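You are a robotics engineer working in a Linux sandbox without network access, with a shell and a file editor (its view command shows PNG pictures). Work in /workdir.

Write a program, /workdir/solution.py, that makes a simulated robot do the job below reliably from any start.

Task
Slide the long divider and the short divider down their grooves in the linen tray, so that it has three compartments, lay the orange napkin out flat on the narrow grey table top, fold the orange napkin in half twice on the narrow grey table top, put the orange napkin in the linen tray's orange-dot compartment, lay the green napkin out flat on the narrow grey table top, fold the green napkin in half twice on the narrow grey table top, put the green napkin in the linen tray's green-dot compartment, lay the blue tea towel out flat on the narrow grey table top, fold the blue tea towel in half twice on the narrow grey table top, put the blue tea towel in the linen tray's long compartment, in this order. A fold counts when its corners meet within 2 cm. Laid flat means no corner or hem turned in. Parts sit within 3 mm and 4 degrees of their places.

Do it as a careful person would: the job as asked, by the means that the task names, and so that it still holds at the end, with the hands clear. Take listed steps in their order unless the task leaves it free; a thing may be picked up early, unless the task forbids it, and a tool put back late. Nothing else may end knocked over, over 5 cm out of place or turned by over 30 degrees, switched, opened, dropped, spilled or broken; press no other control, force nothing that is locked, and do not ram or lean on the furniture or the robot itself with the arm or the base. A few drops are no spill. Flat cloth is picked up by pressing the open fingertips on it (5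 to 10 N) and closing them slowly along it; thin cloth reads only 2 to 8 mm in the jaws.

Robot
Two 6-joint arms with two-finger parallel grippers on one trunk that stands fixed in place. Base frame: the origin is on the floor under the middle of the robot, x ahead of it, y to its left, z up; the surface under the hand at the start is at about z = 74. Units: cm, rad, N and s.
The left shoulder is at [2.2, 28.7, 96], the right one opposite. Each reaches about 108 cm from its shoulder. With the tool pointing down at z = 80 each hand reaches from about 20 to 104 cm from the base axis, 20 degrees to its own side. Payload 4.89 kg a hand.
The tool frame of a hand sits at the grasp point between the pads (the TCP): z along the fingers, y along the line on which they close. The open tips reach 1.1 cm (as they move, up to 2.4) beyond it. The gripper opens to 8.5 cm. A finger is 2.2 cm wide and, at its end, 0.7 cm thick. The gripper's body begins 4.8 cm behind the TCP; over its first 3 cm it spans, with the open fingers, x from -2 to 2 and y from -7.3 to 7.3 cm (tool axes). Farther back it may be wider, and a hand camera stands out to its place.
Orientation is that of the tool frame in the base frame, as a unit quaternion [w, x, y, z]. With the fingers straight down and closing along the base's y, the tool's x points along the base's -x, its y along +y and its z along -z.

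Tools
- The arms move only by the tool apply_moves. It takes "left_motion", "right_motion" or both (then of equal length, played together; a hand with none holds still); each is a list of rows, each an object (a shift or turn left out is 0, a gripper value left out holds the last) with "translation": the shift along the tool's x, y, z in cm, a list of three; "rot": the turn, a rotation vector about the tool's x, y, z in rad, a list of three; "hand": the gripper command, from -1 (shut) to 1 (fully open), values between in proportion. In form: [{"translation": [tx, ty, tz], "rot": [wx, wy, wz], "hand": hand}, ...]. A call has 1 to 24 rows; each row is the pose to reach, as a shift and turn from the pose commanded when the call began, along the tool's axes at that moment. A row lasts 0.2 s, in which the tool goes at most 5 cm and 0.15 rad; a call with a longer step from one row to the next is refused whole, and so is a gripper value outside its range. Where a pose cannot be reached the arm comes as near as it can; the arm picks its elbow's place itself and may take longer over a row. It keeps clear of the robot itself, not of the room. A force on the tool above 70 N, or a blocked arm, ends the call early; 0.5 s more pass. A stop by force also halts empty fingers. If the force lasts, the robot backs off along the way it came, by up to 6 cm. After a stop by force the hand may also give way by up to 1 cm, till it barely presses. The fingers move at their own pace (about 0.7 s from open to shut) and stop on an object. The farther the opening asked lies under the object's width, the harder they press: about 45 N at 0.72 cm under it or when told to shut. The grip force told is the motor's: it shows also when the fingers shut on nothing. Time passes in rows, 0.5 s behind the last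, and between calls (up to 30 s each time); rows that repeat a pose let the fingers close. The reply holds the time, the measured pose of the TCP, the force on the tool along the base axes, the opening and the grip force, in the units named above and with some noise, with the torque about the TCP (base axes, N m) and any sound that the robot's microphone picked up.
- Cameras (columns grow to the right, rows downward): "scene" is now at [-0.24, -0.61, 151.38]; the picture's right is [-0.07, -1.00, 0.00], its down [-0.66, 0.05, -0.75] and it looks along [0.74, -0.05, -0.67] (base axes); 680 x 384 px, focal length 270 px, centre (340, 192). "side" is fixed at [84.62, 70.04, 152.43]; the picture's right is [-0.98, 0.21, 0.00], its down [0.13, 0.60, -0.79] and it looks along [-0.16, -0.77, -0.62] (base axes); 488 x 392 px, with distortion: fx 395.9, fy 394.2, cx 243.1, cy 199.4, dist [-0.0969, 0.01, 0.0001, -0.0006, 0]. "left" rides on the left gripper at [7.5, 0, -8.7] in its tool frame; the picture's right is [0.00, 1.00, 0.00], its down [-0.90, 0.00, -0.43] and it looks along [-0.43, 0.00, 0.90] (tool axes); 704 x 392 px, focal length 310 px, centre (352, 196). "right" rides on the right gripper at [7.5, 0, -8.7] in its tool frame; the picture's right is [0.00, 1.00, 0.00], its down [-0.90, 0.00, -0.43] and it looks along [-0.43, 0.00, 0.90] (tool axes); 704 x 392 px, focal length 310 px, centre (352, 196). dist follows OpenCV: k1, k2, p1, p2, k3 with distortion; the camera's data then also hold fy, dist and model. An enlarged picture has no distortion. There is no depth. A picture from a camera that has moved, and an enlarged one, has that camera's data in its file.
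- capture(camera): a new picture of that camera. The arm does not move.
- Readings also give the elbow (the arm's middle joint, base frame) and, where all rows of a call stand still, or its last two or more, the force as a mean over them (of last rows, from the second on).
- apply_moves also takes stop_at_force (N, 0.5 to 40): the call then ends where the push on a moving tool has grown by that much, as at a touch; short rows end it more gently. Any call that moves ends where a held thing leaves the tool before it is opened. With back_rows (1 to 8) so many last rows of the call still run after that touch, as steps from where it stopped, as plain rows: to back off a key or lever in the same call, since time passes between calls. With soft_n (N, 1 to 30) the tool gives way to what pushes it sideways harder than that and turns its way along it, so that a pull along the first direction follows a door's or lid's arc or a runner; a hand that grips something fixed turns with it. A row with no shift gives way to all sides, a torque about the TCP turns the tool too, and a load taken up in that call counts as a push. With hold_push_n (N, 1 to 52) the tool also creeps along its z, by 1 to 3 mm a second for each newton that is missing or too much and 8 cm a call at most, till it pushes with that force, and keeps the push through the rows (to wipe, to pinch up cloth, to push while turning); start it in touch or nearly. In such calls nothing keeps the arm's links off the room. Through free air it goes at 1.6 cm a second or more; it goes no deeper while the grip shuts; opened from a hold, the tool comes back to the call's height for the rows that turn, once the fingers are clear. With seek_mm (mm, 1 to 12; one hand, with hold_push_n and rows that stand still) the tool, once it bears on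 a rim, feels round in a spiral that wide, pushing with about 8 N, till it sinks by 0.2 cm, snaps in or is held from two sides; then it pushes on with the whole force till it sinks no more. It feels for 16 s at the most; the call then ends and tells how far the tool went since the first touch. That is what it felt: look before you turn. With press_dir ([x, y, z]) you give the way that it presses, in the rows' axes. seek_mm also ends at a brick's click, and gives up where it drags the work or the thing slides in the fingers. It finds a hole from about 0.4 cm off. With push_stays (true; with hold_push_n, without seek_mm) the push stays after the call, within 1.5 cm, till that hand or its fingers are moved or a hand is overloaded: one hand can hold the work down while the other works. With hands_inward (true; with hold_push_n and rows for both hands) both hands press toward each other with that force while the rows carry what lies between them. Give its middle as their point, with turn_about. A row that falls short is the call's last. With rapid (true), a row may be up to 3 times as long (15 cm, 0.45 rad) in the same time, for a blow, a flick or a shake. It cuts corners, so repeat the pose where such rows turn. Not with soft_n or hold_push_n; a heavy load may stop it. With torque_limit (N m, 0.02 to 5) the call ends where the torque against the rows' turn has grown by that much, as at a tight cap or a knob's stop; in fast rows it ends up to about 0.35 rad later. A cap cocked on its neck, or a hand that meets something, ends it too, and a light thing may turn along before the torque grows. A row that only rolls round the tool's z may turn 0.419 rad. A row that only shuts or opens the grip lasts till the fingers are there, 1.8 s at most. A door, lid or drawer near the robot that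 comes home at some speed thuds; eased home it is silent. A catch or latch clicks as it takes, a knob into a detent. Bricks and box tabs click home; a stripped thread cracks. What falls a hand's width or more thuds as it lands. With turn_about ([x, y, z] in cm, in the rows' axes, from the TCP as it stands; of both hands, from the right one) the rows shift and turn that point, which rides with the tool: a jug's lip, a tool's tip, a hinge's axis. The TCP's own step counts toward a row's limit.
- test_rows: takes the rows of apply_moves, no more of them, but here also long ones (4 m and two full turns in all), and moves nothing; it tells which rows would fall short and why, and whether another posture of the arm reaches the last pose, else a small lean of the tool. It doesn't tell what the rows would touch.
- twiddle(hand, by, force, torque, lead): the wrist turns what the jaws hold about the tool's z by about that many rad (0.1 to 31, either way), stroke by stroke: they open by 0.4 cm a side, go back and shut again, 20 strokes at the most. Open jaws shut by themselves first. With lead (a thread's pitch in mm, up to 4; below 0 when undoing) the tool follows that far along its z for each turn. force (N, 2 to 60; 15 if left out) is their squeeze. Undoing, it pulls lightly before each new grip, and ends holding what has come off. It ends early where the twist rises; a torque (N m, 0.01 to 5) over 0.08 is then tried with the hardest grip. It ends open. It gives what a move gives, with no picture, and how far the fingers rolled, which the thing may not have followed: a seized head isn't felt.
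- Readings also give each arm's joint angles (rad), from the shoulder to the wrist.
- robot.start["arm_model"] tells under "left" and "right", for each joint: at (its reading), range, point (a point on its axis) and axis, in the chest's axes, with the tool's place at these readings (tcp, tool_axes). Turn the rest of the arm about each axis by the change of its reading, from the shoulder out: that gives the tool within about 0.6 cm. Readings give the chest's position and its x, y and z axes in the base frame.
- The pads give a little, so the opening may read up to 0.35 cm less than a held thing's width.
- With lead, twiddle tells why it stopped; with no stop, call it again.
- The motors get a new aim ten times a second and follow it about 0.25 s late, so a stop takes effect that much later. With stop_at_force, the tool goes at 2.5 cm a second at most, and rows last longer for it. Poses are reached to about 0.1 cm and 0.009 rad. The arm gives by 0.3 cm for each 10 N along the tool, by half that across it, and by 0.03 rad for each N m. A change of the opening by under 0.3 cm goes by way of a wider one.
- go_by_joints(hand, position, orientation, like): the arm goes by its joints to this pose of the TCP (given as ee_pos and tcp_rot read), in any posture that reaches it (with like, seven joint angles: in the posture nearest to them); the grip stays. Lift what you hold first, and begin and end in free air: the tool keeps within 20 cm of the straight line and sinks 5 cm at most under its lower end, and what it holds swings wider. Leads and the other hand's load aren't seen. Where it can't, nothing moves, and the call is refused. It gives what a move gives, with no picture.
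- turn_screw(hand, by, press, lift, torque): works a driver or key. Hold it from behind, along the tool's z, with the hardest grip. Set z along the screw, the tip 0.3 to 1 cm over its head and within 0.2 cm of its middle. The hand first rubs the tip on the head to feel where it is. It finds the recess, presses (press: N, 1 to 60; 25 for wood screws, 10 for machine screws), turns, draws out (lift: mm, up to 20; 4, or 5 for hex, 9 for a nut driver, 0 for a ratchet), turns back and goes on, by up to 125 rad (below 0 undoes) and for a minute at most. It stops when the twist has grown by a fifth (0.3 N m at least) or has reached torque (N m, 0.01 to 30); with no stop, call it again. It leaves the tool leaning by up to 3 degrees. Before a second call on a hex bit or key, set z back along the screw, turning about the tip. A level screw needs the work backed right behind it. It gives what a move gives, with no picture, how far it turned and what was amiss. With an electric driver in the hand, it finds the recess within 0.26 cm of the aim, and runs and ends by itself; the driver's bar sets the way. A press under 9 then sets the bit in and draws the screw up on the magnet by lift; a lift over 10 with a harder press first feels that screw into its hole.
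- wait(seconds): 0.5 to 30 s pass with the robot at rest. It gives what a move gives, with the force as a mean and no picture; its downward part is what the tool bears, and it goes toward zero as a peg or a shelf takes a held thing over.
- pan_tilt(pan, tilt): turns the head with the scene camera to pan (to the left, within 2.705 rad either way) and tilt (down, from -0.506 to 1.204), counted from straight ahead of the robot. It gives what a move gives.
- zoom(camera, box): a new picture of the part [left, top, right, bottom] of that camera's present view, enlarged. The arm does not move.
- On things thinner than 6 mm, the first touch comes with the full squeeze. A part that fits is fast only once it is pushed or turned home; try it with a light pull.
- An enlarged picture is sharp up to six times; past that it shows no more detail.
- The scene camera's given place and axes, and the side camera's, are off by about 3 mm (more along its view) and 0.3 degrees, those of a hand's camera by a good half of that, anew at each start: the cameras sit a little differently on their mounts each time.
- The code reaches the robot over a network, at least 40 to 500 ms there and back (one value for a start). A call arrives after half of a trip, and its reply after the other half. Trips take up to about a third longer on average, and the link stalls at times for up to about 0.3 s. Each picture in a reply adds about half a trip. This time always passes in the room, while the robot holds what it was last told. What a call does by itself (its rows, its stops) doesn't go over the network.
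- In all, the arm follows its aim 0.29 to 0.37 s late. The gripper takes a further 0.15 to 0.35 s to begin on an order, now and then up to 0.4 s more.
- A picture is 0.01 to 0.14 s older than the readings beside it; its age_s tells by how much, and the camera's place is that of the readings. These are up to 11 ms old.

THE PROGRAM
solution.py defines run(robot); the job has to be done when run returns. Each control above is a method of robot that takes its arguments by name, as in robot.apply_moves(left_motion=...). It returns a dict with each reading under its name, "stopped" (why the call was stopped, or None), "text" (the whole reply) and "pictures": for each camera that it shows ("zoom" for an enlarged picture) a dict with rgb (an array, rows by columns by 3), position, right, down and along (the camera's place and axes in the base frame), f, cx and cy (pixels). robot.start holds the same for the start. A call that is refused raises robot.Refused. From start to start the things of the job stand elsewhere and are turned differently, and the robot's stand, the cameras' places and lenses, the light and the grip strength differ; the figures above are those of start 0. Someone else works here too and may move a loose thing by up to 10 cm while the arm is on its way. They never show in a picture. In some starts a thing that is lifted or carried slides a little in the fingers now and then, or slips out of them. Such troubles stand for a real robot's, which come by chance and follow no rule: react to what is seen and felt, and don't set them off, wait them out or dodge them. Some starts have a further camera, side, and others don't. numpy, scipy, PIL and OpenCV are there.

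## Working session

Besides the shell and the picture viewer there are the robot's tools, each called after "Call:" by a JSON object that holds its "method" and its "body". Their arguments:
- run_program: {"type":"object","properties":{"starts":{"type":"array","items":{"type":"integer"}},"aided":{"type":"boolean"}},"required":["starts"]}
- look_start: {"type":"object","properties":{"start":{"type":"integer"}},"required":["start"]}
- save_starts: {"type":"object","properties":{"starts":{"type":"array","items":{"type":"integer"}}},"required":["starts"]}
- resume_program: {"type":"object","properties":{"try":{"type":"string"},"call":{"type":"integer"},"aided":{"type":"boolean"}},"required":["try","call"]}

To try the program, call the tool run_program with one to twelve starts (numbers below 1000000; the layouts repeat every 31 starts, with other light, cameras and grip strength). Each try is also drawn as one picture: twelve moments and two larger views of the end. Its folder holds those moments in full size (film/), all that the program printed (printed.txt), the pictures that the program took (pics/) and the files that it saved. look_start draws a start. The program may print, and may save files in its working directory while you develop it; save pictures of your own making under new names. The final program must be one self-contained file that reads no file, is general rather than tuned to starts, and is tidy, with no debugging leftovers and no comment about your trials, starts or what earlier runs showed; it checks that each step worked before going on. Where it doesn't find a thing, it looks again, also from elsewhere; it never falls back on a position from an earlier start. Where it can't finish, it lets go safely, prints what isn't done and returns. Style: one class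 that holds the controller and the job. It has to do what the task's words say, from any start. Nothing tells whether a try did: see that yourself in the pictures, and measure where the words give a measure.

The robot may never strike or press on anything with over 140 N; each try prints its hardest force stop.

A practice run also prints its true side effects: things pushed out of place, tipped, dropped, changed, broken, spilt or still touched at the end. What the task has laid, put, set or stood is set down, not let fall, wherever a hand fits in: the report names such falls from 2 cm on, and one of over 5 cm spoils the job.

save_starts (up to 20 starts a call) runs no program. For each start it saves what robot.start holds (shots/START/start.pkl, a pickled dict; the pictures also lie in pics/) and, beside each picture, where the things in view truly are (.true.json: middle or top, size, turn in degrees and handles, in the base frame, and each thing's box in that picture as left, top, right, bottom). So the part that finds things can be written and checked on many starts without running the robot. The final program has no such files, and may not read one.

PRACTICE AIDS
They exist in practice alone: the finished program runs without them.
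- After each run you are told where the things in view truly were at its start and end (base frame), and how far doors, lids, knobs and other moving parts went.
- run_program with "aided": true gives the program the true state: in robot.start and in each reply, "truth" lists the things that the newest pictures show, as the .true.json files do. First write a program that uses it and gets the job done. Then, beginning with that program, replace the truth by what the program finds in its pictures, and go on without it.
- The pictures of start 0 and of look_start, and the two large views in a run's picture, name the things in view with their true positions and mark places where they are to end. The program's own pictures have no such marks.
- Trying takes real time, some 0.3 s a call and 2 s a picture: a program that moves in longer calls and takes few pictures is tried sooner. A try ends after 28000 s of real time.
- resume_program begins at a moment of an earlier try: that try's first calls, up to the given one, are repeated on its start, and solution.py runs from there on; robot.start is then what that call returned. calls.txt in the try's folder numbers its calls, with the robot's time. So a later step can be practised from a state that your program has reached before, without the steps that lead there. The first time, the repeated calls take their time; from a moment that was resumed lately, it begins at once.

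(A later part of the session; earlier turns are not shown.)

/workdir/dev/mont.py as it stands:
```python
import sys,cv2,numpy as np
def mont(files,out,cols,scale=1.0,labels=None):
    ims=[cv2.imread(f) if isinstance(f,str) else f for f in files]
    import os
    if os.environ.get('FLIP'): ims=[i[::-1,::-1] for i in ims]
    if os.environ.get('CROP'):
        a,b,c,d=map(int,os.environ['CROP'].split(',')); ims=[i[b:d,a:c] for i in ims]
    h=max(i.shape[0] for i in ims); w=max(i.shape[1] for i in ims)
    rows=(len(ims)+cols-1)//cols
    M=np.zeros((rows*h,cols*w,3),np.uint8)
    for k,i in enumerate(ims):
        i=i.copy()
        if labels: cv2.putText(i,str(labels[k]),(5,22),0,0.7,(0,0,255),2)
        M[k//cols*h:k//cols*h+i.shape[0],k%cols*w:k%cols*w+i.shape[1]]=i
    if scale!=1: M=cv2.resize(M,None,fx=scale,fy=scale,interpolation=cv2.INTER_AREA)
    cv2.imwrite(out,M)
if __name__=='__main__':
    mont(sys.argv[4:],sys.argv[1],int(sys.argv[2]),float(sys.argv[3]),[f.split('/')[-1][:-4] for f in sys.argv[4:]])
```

View /tmp/m.png

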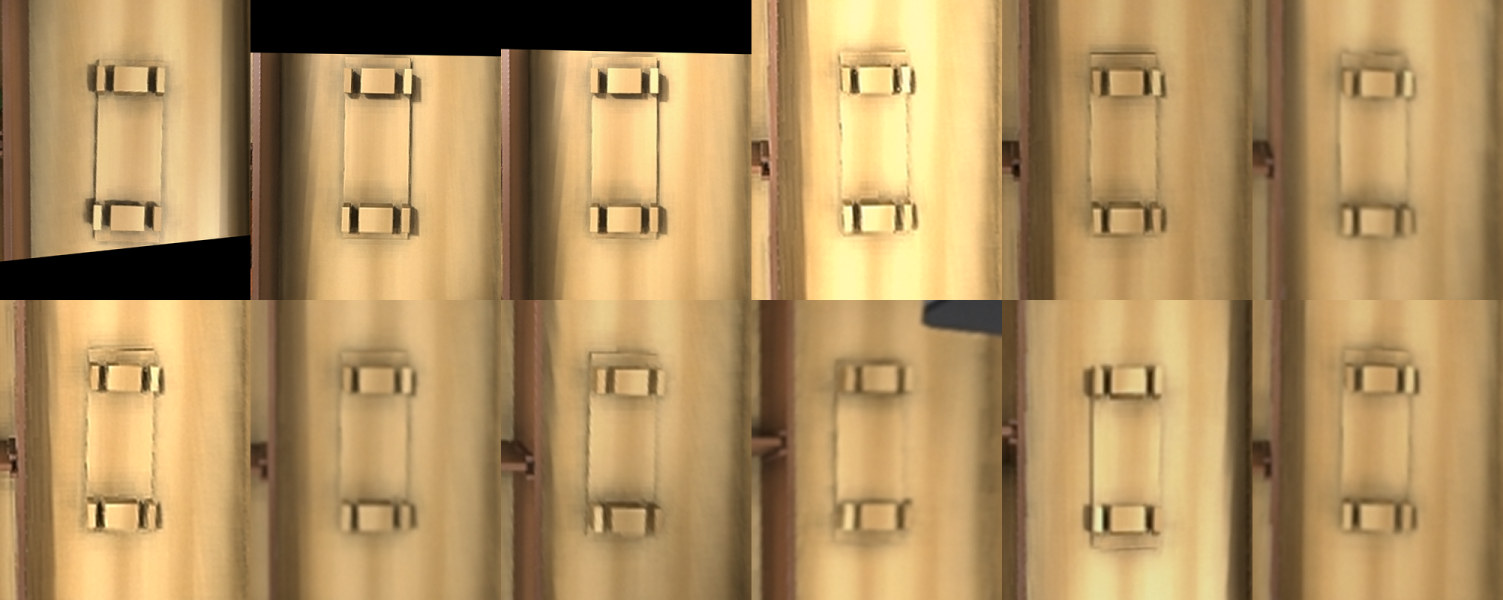

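```bash
cd /workdir; ls runs/023_start7/*.png runs/027_start4/p01[0-4]*.png runs/026_start3/p01*.png | tr '\n' ' '; f(){ ls runs/$1/p$2*.png; }; FLIP=1 python3 dev/mont.py /tmp/m.png 3 0.72 $(f 023_start7 006) $(f 023_start7 009) $(f 023_start7 010) $(f 023_start7 011) $(f 027_start4 011) $(f 027_start4 012) $(f 027_start4 014) $(f 026_start3 011) $(f 026_start3 012); grep -n "STOP" -B3 -A3 runs/027_start4/log.txt | head -20 | cut -c1-200; grep -n "STOP" -B2 -A2 runs/026_start3/log.txt | head -30 | cut -c1-200
```

```text
runs/023_start7/film.png runs/023_start7/p001_left_survey.png runs/023_start7/p002_right_survey.png runs/023_start7/p003_right_look_at.png runs/023_start7/p004_right_look_at.png runs/023_start7/p005_right_look_at.png runs/023_start7/p006_right_look_at.png runs/023_start7/p007_right_fit_divider.png runs/023_start7/p008_right_look_at.png runs/023_start7/p009_right_look_at.png runs/023_start7/p010_right_look_at.png runs/023_start7/p011_right_fit_divider.png runs/023_start7/p012_right_look_at.png runs/023_start7/p013_right_look_at.png runs/026_start3/p010_right_look_at.png runs/027_start4/p010_right_look_at.png 32-  90.4   327 c60 p9 spot [69.5, -11.5, 2.92] 0.95
33-  93.6   337 c62 p10 divider [69.74, -11.04, 2.92] [0.6, 17.28] 17.29 1.0
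34- 101.3   355 c65 p10 held right [69.88, -10.89, 76.05, 1.35, 0.0, 0.0] F [0.13, 0.08, -0.03] gap 0.59 gf 21.5
35: 109.3   383 c68 p10    STOP stopped in row 21 (right hand): the held thing left the tool; the commanded pose is now the measured one
36- 109.3   383 c68 p10 Traceback (most recent call last):
37-  File "solution.py", line 1483, in run
38-    b.fit_divider(d,views,np.zeros(4))
23-  70.3   211 c43 p10 divider [74.12, -8.2, 3.06] [0.61, 17.24] 17.24 1.0
24-  78.0   229 c46 p10 held right [74.07, -7.99, 76.2, 1.49, 0.01, 0.0] F [0.04, -0.31, -0.15] gap 0.61 gf 19.8
25:  86.1   254 c49 p10    STOP stopped in row 23 (right hand): the held thing left the tool; the commanded pose is now the measured one
26-  86.1   254 c49 p10    SOUND thud
27-  86.1   254 c49 p10 Traceback (most recent call last):ls: cannot access 'runs/027_start4/p011*.png': No such file or directory
ls: cannot access 'runs/027_start4/p012*.png': No such file or directory
ls: cannot access 'runs/027_start4/p014*.png': No such file or directory
ls: cannot access 'runs/026_start3/p011*.png': No such file or directory
ls: cannot access 'runs/026_start3/p012*.png': No such file or directory
```

View /tmp/m.png

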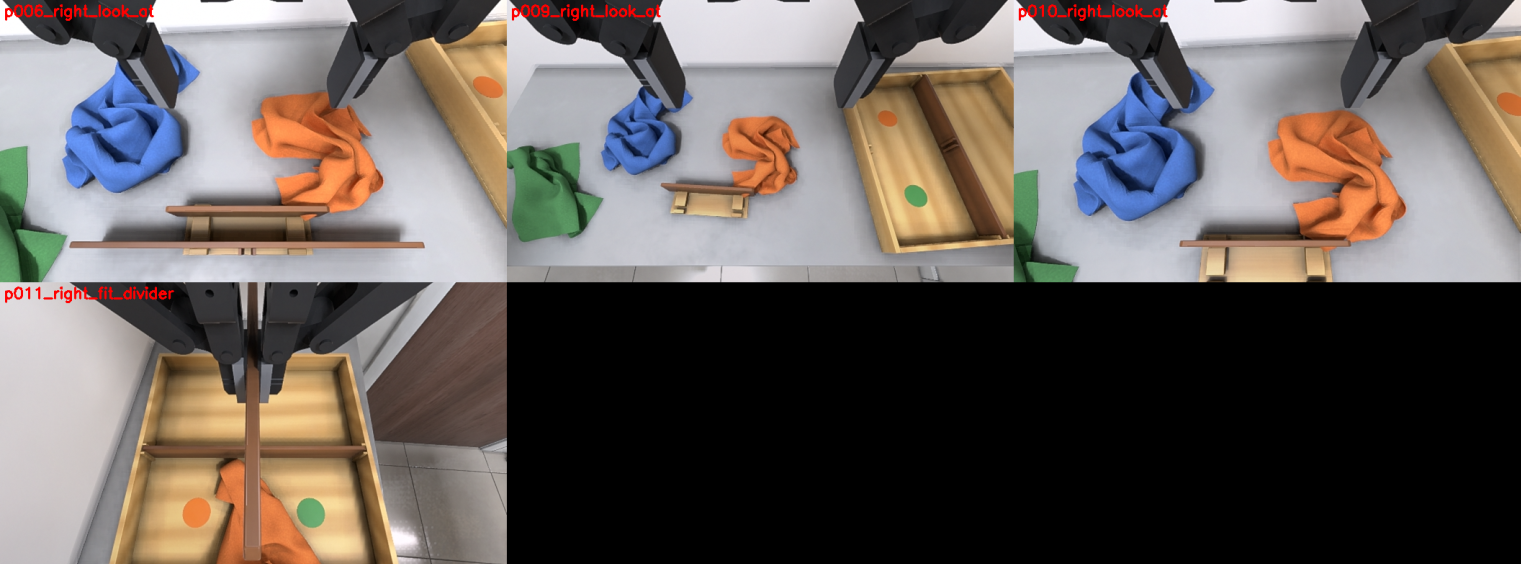

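```bash
cd /workdir; ls; ls src dev; wc -l src/*; cat build.sh; cat src/a_head.py src/a_view.py
```

```text
build.sh
dev
old
pics
runs
shots
solution.py
src
start0
dev:
brief.sh
colors.py
fake.py
lib.py
m1.png
m2.png
mont.py
px.py
smoke.py
smoke2.py
survey.py
t.py
t_ribs.py
t_rigid.py

src:
a_head.py
a_view.py
a_xcloth.py
b_motion.py
base0.py
base1.py
c_rigid.py
d_cloth.py
e1.py
e10.py
e11.py
e12.py
e13.py
e14.py
e15.py
e16.py
e17.py
e18.py
e2.py
e3.py
e4.py
e5.py
e6.py
e7.py
e8.py
e9.py
z_dev.py
   199 src/a_head.py
   202 src/a_view.py
   194 src/a_xcloth.py
   165 src/b_motion.py
    68 src/base0.py
   141 src/base1.py
   254 src/c_rigid.py
   381 src/d_cloth.py
    24 src/e1.py
    67 src/e10.py
    36 src/e11.py
    89 src/e12.py
    21 src/e13.py
    15 src/e14.py
    16 src/e15.py
    42 src/e16.py
    42 src/e17.py
    42 src/e18.py
    32 src/e2.py
    74 src/e3.py
    19 src/e4.py
    18 src/e5.py
    93 src/e6.py
   121 src/e7.py
   114 src/e8.py
    35 src/e9.py
    85 src/z_dev.py
  2589 total
#!/bin/bash
cd /workdir; cat src/a_head.py src/a_view.py $(ls src/a_x*.py 2>/dev/null) src/b_motion.py src/c_rigid.py $(ls src/d_*.py 2>/dev/null) src/z_dev.py src/$1.py > solution.py; python3 -c "import ast;ast.parse(open('solution.py').read())"
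"""Fits the dividers into the linen tray, then flattens, folds and stows three cloths.

Lengths are in cm and angles in rad, in the robot's base frame. A hand's pose is the array
[x, y, z, yaw, lean_x, lean_y]: the place of the shut finger tips, the turn about the vertical,
and the way and angle by which the fingers lean from straight down.
"""
from collections import namedtuple
from itertools import combinations, product

import cv2
import numpy as np
from scipy import ndimage
from scipy.optimize import least_squares
from scipy.spatial.transform import Rotation

HANDS = ("left", "right")
SIDE = {"left": 1, "right": -1}
OTHER = {"left": "right", "right": "left"}

TABLE_Z = 74.0
TIP = 2.4                     # from the TCP to the shut finger tips
OPEN = 8.5
TOOL_DOWN = np.diag([-1.0, 1.0, -1.0])
CAMERA_AT = np.array([7.5, 0.0, -8.7])
ARM_BASE = {hand: np.array([6.0, 42.0 * SIDE[hand], 96.0]) for hand in HANDS}
UPPER_ARM, FOREARM, WRIST_OFFSET, WRIST_LINK, HAND_LENGTH = 42.5, 39.2, 13.4, 10.0, 26.6
MAX_STRETCH = 79.5            # from the shoulder to the end of the forearm
MAX_ROLL = 2.85               # of the last joint
REST = {hand: np.array([50.0, 32.0 * SIDE[hand], 105.0, 0, 0, 0]) for hand in HANDS}

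TRAY_SIZE, TRAY_FLOOR_Z, TRAY_RIM_Z = (38.0, 36.8), 74.6, 79.0
DOTS = {"orange": (-9.45, 8.95), "green": (-9.45, -8.95)}        # in the tray's frame
STAND_SIZE, STAND_FLOOR_Z = (5.4, 15.0), 74.5
DIVIDER_HEIGHT, DIVIDER_CHAMFER, DIVIDER_GRIP = 4.8, 0.45, 3.2
DIVIDER_TOP_Z = STAND_FLOOR_Z + DIVIDER_HEIGHT
# seat and rest, a place for a new grip, are in the tray's frame; it looks alike when turned by period
Divider = namedtuple("Divider", "name size ribbed period seat rest")
DIVIDERS = (Divider("long divider", (0.6, 35.0), True, 2 * np.pi, (-0.4, 0, 0), (0, 0, 0.55)),
            Divider("short divider", (0.6, 17.3), False, np.pi, (-9.45, 0, np.pi / 2), (6, 0, 0)))
Cloth = namedtuple("Cloth", "name colour size compartment")        # compartment: in the tray's frame
CLOTHS = (Cloth("orange napkin", "orange", (27.6, 27.6), DOTS["orange"]),
          Cloth("green napkin", "green", (27.6, 27.6), DOTS["green"]),
          Cloth("blue tea towel", "blue", (29.9, 43.6), (9.05, 0.0)))
TABLE_FRONT, TABLE_BACK = 60.0, 106.5
PINCH_GAP, PINCH_DEPTH = 4.5, 2.8     # the opening, and how much of a cloth's edge it takes
HEM_X, GRIP_X = TABLE_FRONT - 2.1, TABLE_FRONT - 0.5       # a hem juts out, and is gripped there
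HEM_PITCH, HEM_INSET = 1.08, 1.3


class Trouble(Exception):
    """A step did not work out."""


# ---------------------------------------------------------------- geometry

def wrap(angle, period=2 * np.pi):
    return (angle + period / 2) % period - period / 2


def norm(vector):
    return np.linalg.norm(vector, axis=-1)


def unit(vector):
    vector = np.asarray(vector, float)
    return vector / np.maximum(norm(vector), 1e-9)[..., None]


def heading(angle):
    return np.array([np.cos(angle), np.sin(angle)])


def bearing(vector):
    return np.arctan2(vector[..., 1], vector[..., 0])


def cross2(a, b):
    return a[..., 0] * b[..., 1] - a[..., 1] * b[..., 0]


def at_height(points, z):
    points = np.asarray(points, float)[..., :2]
    return np.concatenate([points, np.broadcast_to(z, points.shape[:-1])[..., None]], -1)


def placed(place, points):
    """Points given in the frame of a thing at place = (x, y, yaw), in the base frame."""
    points = np.array(points, float)
    c, s = heading(place[2])
    points[..., :2] = points[..., :2] @ np.array([[c, s], [-s, c]]) + place[:2]
    return points


def compose(place, inner):
    """The place in the base frame of a thing whose place is `inner` in another thing's frame."""
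    return np.append(placed(place, inner[:2]), place[2] + inner[2])


def rectangle(length, width):
    return np.array([[1, 1], [-1, 1], [-1, -1], [1, -1]]) * [length / 2, width / 2]


def pose(xy, z, yaw=0.0, lean=(0.0, 0.0)):
    return np.array([xy[0], xy[1], z, yaw, lean[0], lean[1]], float)


def shifted(poses, dx=0.0, dy=0.0, dz=0.0):
    return poses + np.array([dx, dy, dz, 0, 0, 0])


def tool_axes(poses):
    """Rotation matrices of the tool frame."""
    poses = np.asarray(poses, float)
    zero = np.zeros_like(poses[..., 0])
    lean = Rotation.from_rotvec(np.stack([poses[..., 5], -poses[..., 4], zero], -1))
    turn = Rotation.from_rotvec(np.stack([zero, zero, poses[..., 3]], -1))
    return (lean * turn).as_matrix() @ TOOL_DOWN


def pose_of(hand, tcp, axes):
    """The pose of a hand whose tool frame has this origin and these axes."""
    along = axes[:, 2]
    lean = unit(along[:2]) * np.arctan2(norm(along[:2]), -along[2])
    turn = Rotation.from_rotvec([-lean[1], lean[0], 0]).as_matrix() @ axes @ TOOL_DOWN
    tips = tcp + TIP * along
    outward = arm_bearing(hand, tips - HAND_LENGTH * along)
    return pose(tips, tips[2], outward + wrap(bearing(turn[:, 0]) - outward), lean)


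def arm_bearing(hand, wrist):
    """The direction of the upright plane in which the arm lies with its wrist there."""
    offset = np.asarray(wrist)[..., :2] - ARM_BASE[hand][:2]
    return bearing(offset) + SIDE[hand] * np.arcsin(np.minimum(1, WRIST_OFFSET / norm(offset)))


Arm = namedtuple("Arm", "axes wrist link outward sideways stretch roll")


def arm_at(hand, poses):
    """How the arm stands at these poses."""
    axes = tool_axes(poses)
    wrist = poses[..., :3] - HAND_LENGTH * axes[..., 2]
    angle = arm_bearing(hand, wrist)
    outward = at_height(np.moveaxis(heading(angle), 0, -1), 0.0)
    sideways = np.cross([0, 0, 1], outward)
    link = unit(np.cross(axes[..., 2], sideways))
    end = wrist - WRIST_LINK * link - ARM_BASE[hand]
    stretch = np.hypot((end * outward).sum(-1), end[..., 2])
    roll = np.arctan2((link * axes[..., 1]).sum(-1), -(link * axes[..., 0]).sum(-1))
    rough = angle - poses[..., 3]
    return Arm(axes, wrist, link, outward, sideways * SIDE[hand], stretch, rough + wrap(roll - rough))


def within_reach(hand, poses):
    """These poses, with the fingers leaning outward wherever the arm would fall short."""
    poses = np.array(poses, float)
    for _ in range(12):
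        excess = np.maximum(arm_at(hand, poses).stretch - MAX_STRETCH, 0)
        if np.all(excess < 0.1):
            break
        away = unit(poses[..., :2] - ARM_BASE[hand][:2])
        poses[..., 4:] += away * np.minimum(excess / 25, 0.2)[..., None]
    return poses


def handy_yaw(hand, xy, yaw, period=2 * np.pi):
    """The equivalent of this yaw that rolls the wrist least."""
    outward = arm_bearing(hand, xy)
    return outward + wrap(yaw - outward, period)


def arm_spheres(hand, poses, gap):
    """Centres and radii of spheres that cover the hand, the wrist and the forearm."""
    arm = arm_at(hand, poses)
    parts = [(7.5, 0, -11.1, 2.7), (4.5, 0, -14, 2.0), (0, 0, -11.5, 3.8), (0, 0, -15.5, 4.2),
             (0, 0, -20, 4.3), (0, 0, -25, 5.5), (0, 0, -29, 5.5)]
    for side in (1, -1):
        parts += [(0, side * (gap / 2 + 0.4), -1.3, 1.2), (0, side * (gap / 2 + 1.2), -4.5, 1.5),
                  (0, side * (4.4 + 0.11 * gap), -9, 2.1)]
    parts = np.array(parts)
    centres = poses[..., None, :3] + parts[:, :3] @ np.swapaxes(arm.axes, -1, -2)
    joint = arm.wrist - WRIST_LINK * arm.link
    end = joint + WRIST_OFFSET * arm.sideways
    span = unit(end - ARM_BASE[hand])
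    upward = np.cross(span, arm.sideways * SIDE[hand])
    bend = np.arccos(np.clip((arm.stretch ** 2 + FOREARM ** 2 - UPPER_ARM ** 2)
                             / (2 * arm.stretch * FOREARM), -1, 1))[..., None]
    to_elbow = np.sin(bend) * upward - np.cos(bend) * span
    links = [joint + 4 * arm.link, joint - 2 * arm.link, (joint + end) / 2, end]
    links += [end + k * to_elbow for k in (7, 14, 21, 28)]
    return (np.concatenate([centres, np.stack(links, -2)], -2),
            np.concatenate([parts[:, 3], [5.5] * 4, [4.8] * 4]))


def arm_clearance(left, right, gap=OPEN):
    """The least distance between the two arms at these poses."""
    (a, a_radii), (b, b_radii) = arm_spheres("left", left, gap), arm_spheres("right", right, gap)
    return (norm(a[..., None, :] - b[..., None, :, :]) - a_radii[:, None] - b_radii).min((-1, -2))



# ---------------------------------------------------------------- pictures

COLOURS = {                   # ranges of hue and saturation
    "wood": ((29, 66), (0.24, 0.8)),
    "brown": ((8, 29), (0.22, 0.64)),
    "orange": ((8, 30.5), (0.42, 1.0)),
    "green": ((85, 165), (0.22, 1.0)),
    "blue": ((207, 250), (0.28, 1.0)),
}


def white_balance(rgb):
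    """Channel gains that turn the nearly grey parts of a picture grey."""
    pixels = rgb[::3, ::3].reshape(-1, 3).astype(np.float32)
    pixels = pixels[(pixels.min(1) > 50) & (pixels.max(1) < 235)]
    gains = np.ones(3, np.float32)
    for limit in (0.3, 0.12):
        greys = pixels * gains
        greys = greys[greys.min(1) > (1 - limit) * greys.max(1)]
        if len(greys) > 100:
            gains /= np.median(greys / greys.mean(1, keepdims=True), 0)
    return gains


class View:
    """A picture with its camera. `mount` corrects the camera's place (a shift and a turn)."""

    def __init__(self, picture, white, mount):
        self.rgb = picture["rgb"].astype(np.float32) * white / 255
        smooth = cv2.GaussianBlur(self.rgb, (0, 0), 0.7)
        self.hue, self.saturation, self.value = cv2.split(cv2.cvtColor(smooth, cv2.COLOR_RGB2HSV))
        red, green, blue = cv2.split(smooth)
        self.chroma = np.maximum([red - green, (red + green) / 2 - blue], 0)
        self.focal = picture["f"]
        self.centre = np.array([picture["cx"], picture["cy"]]) - 0.5
        self.told_position = np.array(picture["position"], float)
        self.told_axes = np.array([picture[k] for k in ("right", "down", "along")], float).T
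        self.clear = np.ones(self.hue.shape, bool)
        self.correct(mount)

    def correct(self, mount):
        self.position = self.told_position + self.told_axes @ mount[:3]
        self.axes = self.told_axes @ Rotation.from_rotvec(mount[3:]).as_matrix()

    def project(self, points):
        local = (np.asarray(points) - self.position) @ self.axes
        return self.centre + self.focal * local[..., :2] / np.maximum(local[..., 2:], 1e-3)

    def rays(self, pixels):
        return unit(at_height((np.asarray(pixels) - self.centre) / self.focal, 1.0) @ self.axes.T)

    def on_plane(self, pixels, z):
        rays = self.rays(pixels)
        return self.position[:2] + rays[..., :2] * (z - self.position[2]) / np.minimum(rays[..., 2:], -1e-3)

    def sample(self, image, pixels, outside=0.0):
        coordinates = np.moveaxis(np.asarray(pixels)[..., ::-1], -1, 0)
        return ndimage.map_coordinates(np.asarray(image, np.float32), coordinates, order=1, cval=outside)

    def sees(self, points):
        return self.sample(self.clear, self.project(points)) > 0.5

    def mask(self, colour):
        (hue_from, hue_to), (least, most) = COLOURS[colour]
        if colour == "orange":                          # turns yellowish where it is overexposed
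            hue_to = hue_to + 14 * ((self.value > 0.95) & (self.saturation > 0.53))
        return ((self.hue >= hue_from) & (self.hue <= hue_to) & (self.value > 0.08)
                & (self.saturation >= least) & (self.saturation <= most))

    def share(self, colour, points):
        """The share of these points that shows this colour."""
        return self.sample(self.mask(colour), self.project(points)).mean()

    def hide_fingers(self):
        """Marks where a hand camera's own open fingers cover the picture."""
        rays = (np.stack(np.indices(self.hue.shape)[::-1], -1) - self.centre) / self.focal
        across, down = abs(rays[..., 0]), rays[..., 1]
        self.clear &= (across < 0.33) | (down < np.clip(0.13 + 0.75 * (across - 0.45), 0.13, 0.42))

    def hide_spheres(self, centres, radii):
        rays = self.rays(np.stack(np.indices(self.hue.shape)[::-1], -1))
        for offset, radius in zip(centres - self.position, radii):
            self.clear &= rays @ offset < np.sqrt(max(offset @ offset - radius ** 2, 0))


# ---------------------------------------------------------------- finding rigid things

CELL = 0.25                   # of the maps of the table
MAP_ORIGIN = np.array([52.0, -110.0])
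MAP = np.stack(np.meshgrid(np.arange(240), np.arange(640), indexing="ij"), -1) * CELL + MAP_ORIGIN


def beyond(place, size, points):
    """How far points lie outside a rectangle; below zero inside it."""
    local = placed([0, 0, -place[2]], np.asarray(points)[..., :2] - place[:2])
    return (abs(local) - np.array(size[:2]) / 2).max(-1)


def colour_map(views, colour, z):
    """For each cell of the map, how well the views agree that it has this colour at height z."""
    points = at_height(MAP, z)
    total, count = np.full(MAP.shape[:2], 0.0005), np.full(MAP.shape[:2], 0.001)
    for view in views:
        seen = view.sees(points)
        total += seen * view.sample(view.mask(colour), view.project(points))
        count += seen
    return (total / count).astype(np.float32)


def match_rectangle(image, size, margin, step):
    """The place where a rectangle stands out best from its surroundings in a map, and how well."""
    half = int((np.hypot(*size[:2]) / 2 + margin + 2) / CELL)
    points = np.stack(np.mgrid[-half:half + 1, -half:half + 1], -1) * CELL
    best = (-np.inf, None)
    for yaw in np.arange(0, np.pi, step):
        distance = beyond(np.array([0, 0, yaw]), size, points)
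        inside = (distance < 0.05) & (distance > -3)
        outside = (distance > margin) & (distance < margin + 1.5)
        kernel = (inside / inside.sum() - outside / outside.sum()).astype(np.float32)
        scores = cv2.filter2D(image, -1, kernel, borderType=cv2.BORDER_REPLICATE)
        cell = np.unravel_index(scores.argmax(), scores.shape)
        if scores[cell] > best[0]:
            best = (scores[cell], np.append(MAP[cell], yaw))
    return best[1], best[0]


def box_outline(view, place, size, low, high):
    """Points on the edges that bound a box in a view, and the edges' directions, in its frame."""
    corners = rectangle(*size)
    camera = placed([0, 0, -place[2]], view.position[:2] - place[:2])
    points, directions = [], []
    for start, end in zip(corners, np.roll(corners, -1, 0)):
        count = max(int(norm(end - start)), 5)
        along = start + np.linspace(0, 1, count + 4)[2:-2, None] * (end - start)
        points.append(at_height(along, high if cross2(end - start, camera - start) > 0 else low))
        directions.append(at_height(np.tile(unit(end - start), (count, 1)), 0.0))
    return np.concatenate(points), np.concatenate(directions)


def find_edges(view, points, directions, reach):
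    """The strongest changes of colour within `reach` cm across an anticlockwise outline; a change
    from a woody colour to a paler one counts most. Returns which points have one, its pixels,
    and the outline's normals in the picture."""
    pixels = view.project(points)
    normals = unit(view.project(points + 0.1 * directions) - pixels)[:, ::-1] * [-1, 1]
    scale = view.focal / norm(points - view.position)
    offsets = np.linspace(-1, 1, 61) * (reach * scale[:, None] + 2)
    lines = pixels[:, None] + offsets[..., None] * normals[:, None]
    profiles = np.stack([view.sample(channel, lines, np.nan) for channel in view.chroma], -1)
    changes = np.nan_to_num(np.gradient(profiles, axis=1)) / np.diff(offsets)[:, :1, None]
    slopes = norm(changes) * np.where(changes @ [1, 0.5] < 0, 1, 0.3)
    peak = slopes.max(1, keepdims=True)
    near = abs(offsets - np.take_along_axis(offsets, slopes.argmax(1)[:, None], 1)) < 2
    weights = np.maximum(slopes - 0.5 * peak, 0) * near + 1e-12
    found = (peak[:, 0] > 0.012) & (view.sample(view.clear, lines).min(1) > 0.5)
    shift = (weights * offsets).sum(1) / weights.sum(1)
    return found, (pixels + shift[:, None] * normals)[found], normals[found]


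def fit_box(views, place, size, low, high, reaches, slack=0.02, mount=None):
    """Refines a box's place on its edges in the views, and with it the camera's mount if one is
    given. Its size may be off by about `slack`. Returns place, size and the share of seen edges that fit."""
    def misses(values):
        result = []
        for view, points, pixels, normals in edges:
            if mount is not None:
                view.correct(values[5:])
            model = placed(values, points * [*values[3:5], 1])
            result.append(((view.project(model) - pixels) * normals).sum(1))
        return np.concatenate(result + [(values - expected) / spread[:len(values)]])

    spread = np.array([100, 100, 100, slack, slack, 0.2, 0.2, 0.3, 0.004, 0.004, 0.004])
    values = np.array([*place, *size, *([] if mount is None else mount)], float)
    expected = np.where(np.arange(len(values)) < 5, values, 0)
    for reach in reaches:
        edges, total = [], 0
        for view in views:
            points, directions = box_outline(view, values, values[3:5], low, high)
            found, pixels, normals = find_edges(view, placed(values, points),
                                                placed([0, 0, values[2]], directions), reach)
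            edges.append((view, points[found] / [*values[3:5], 1], pixels, normals))
            total += view.sees(placed(values, points)).sum()
        values = least_squares(misses, values, loss="cauchy", f_scale=0.3 + 3 * reach, x_scale="jac").x
    fitting = (abs(misses(values)[:-len(values)]) < 1.2).sum() / max(total, 20)
    if mount is not None:
        mount[:] = values[5:]
    return values[:3], values[3:5], fitting


def centre_between_ends(view, place, length, z):
    """Measures both ends of a thin strip along its y. Returns its place and its length."""
    ends = []
    for side in (1, -1):
        points = at_height(placed(place, np.linspace([-0.15, length / 2], [0.15, length / 2], 5) * side), z)
        directions = at_height(np.tile(-side * heading(place[2]), (5, 1)), 0.0)
        found, pixels, _ = find_edges(view, points, directions, 1.3)
        if not found.any():
            return place, 0.0
        ends.append(np.median((view.on_plane(pixels, z) - place[:2]) @ heading(place[2] + np.pi / 2)))
    return compose(place, (0, np.mean(ends), 0)), ends[0] - ends[1]
```

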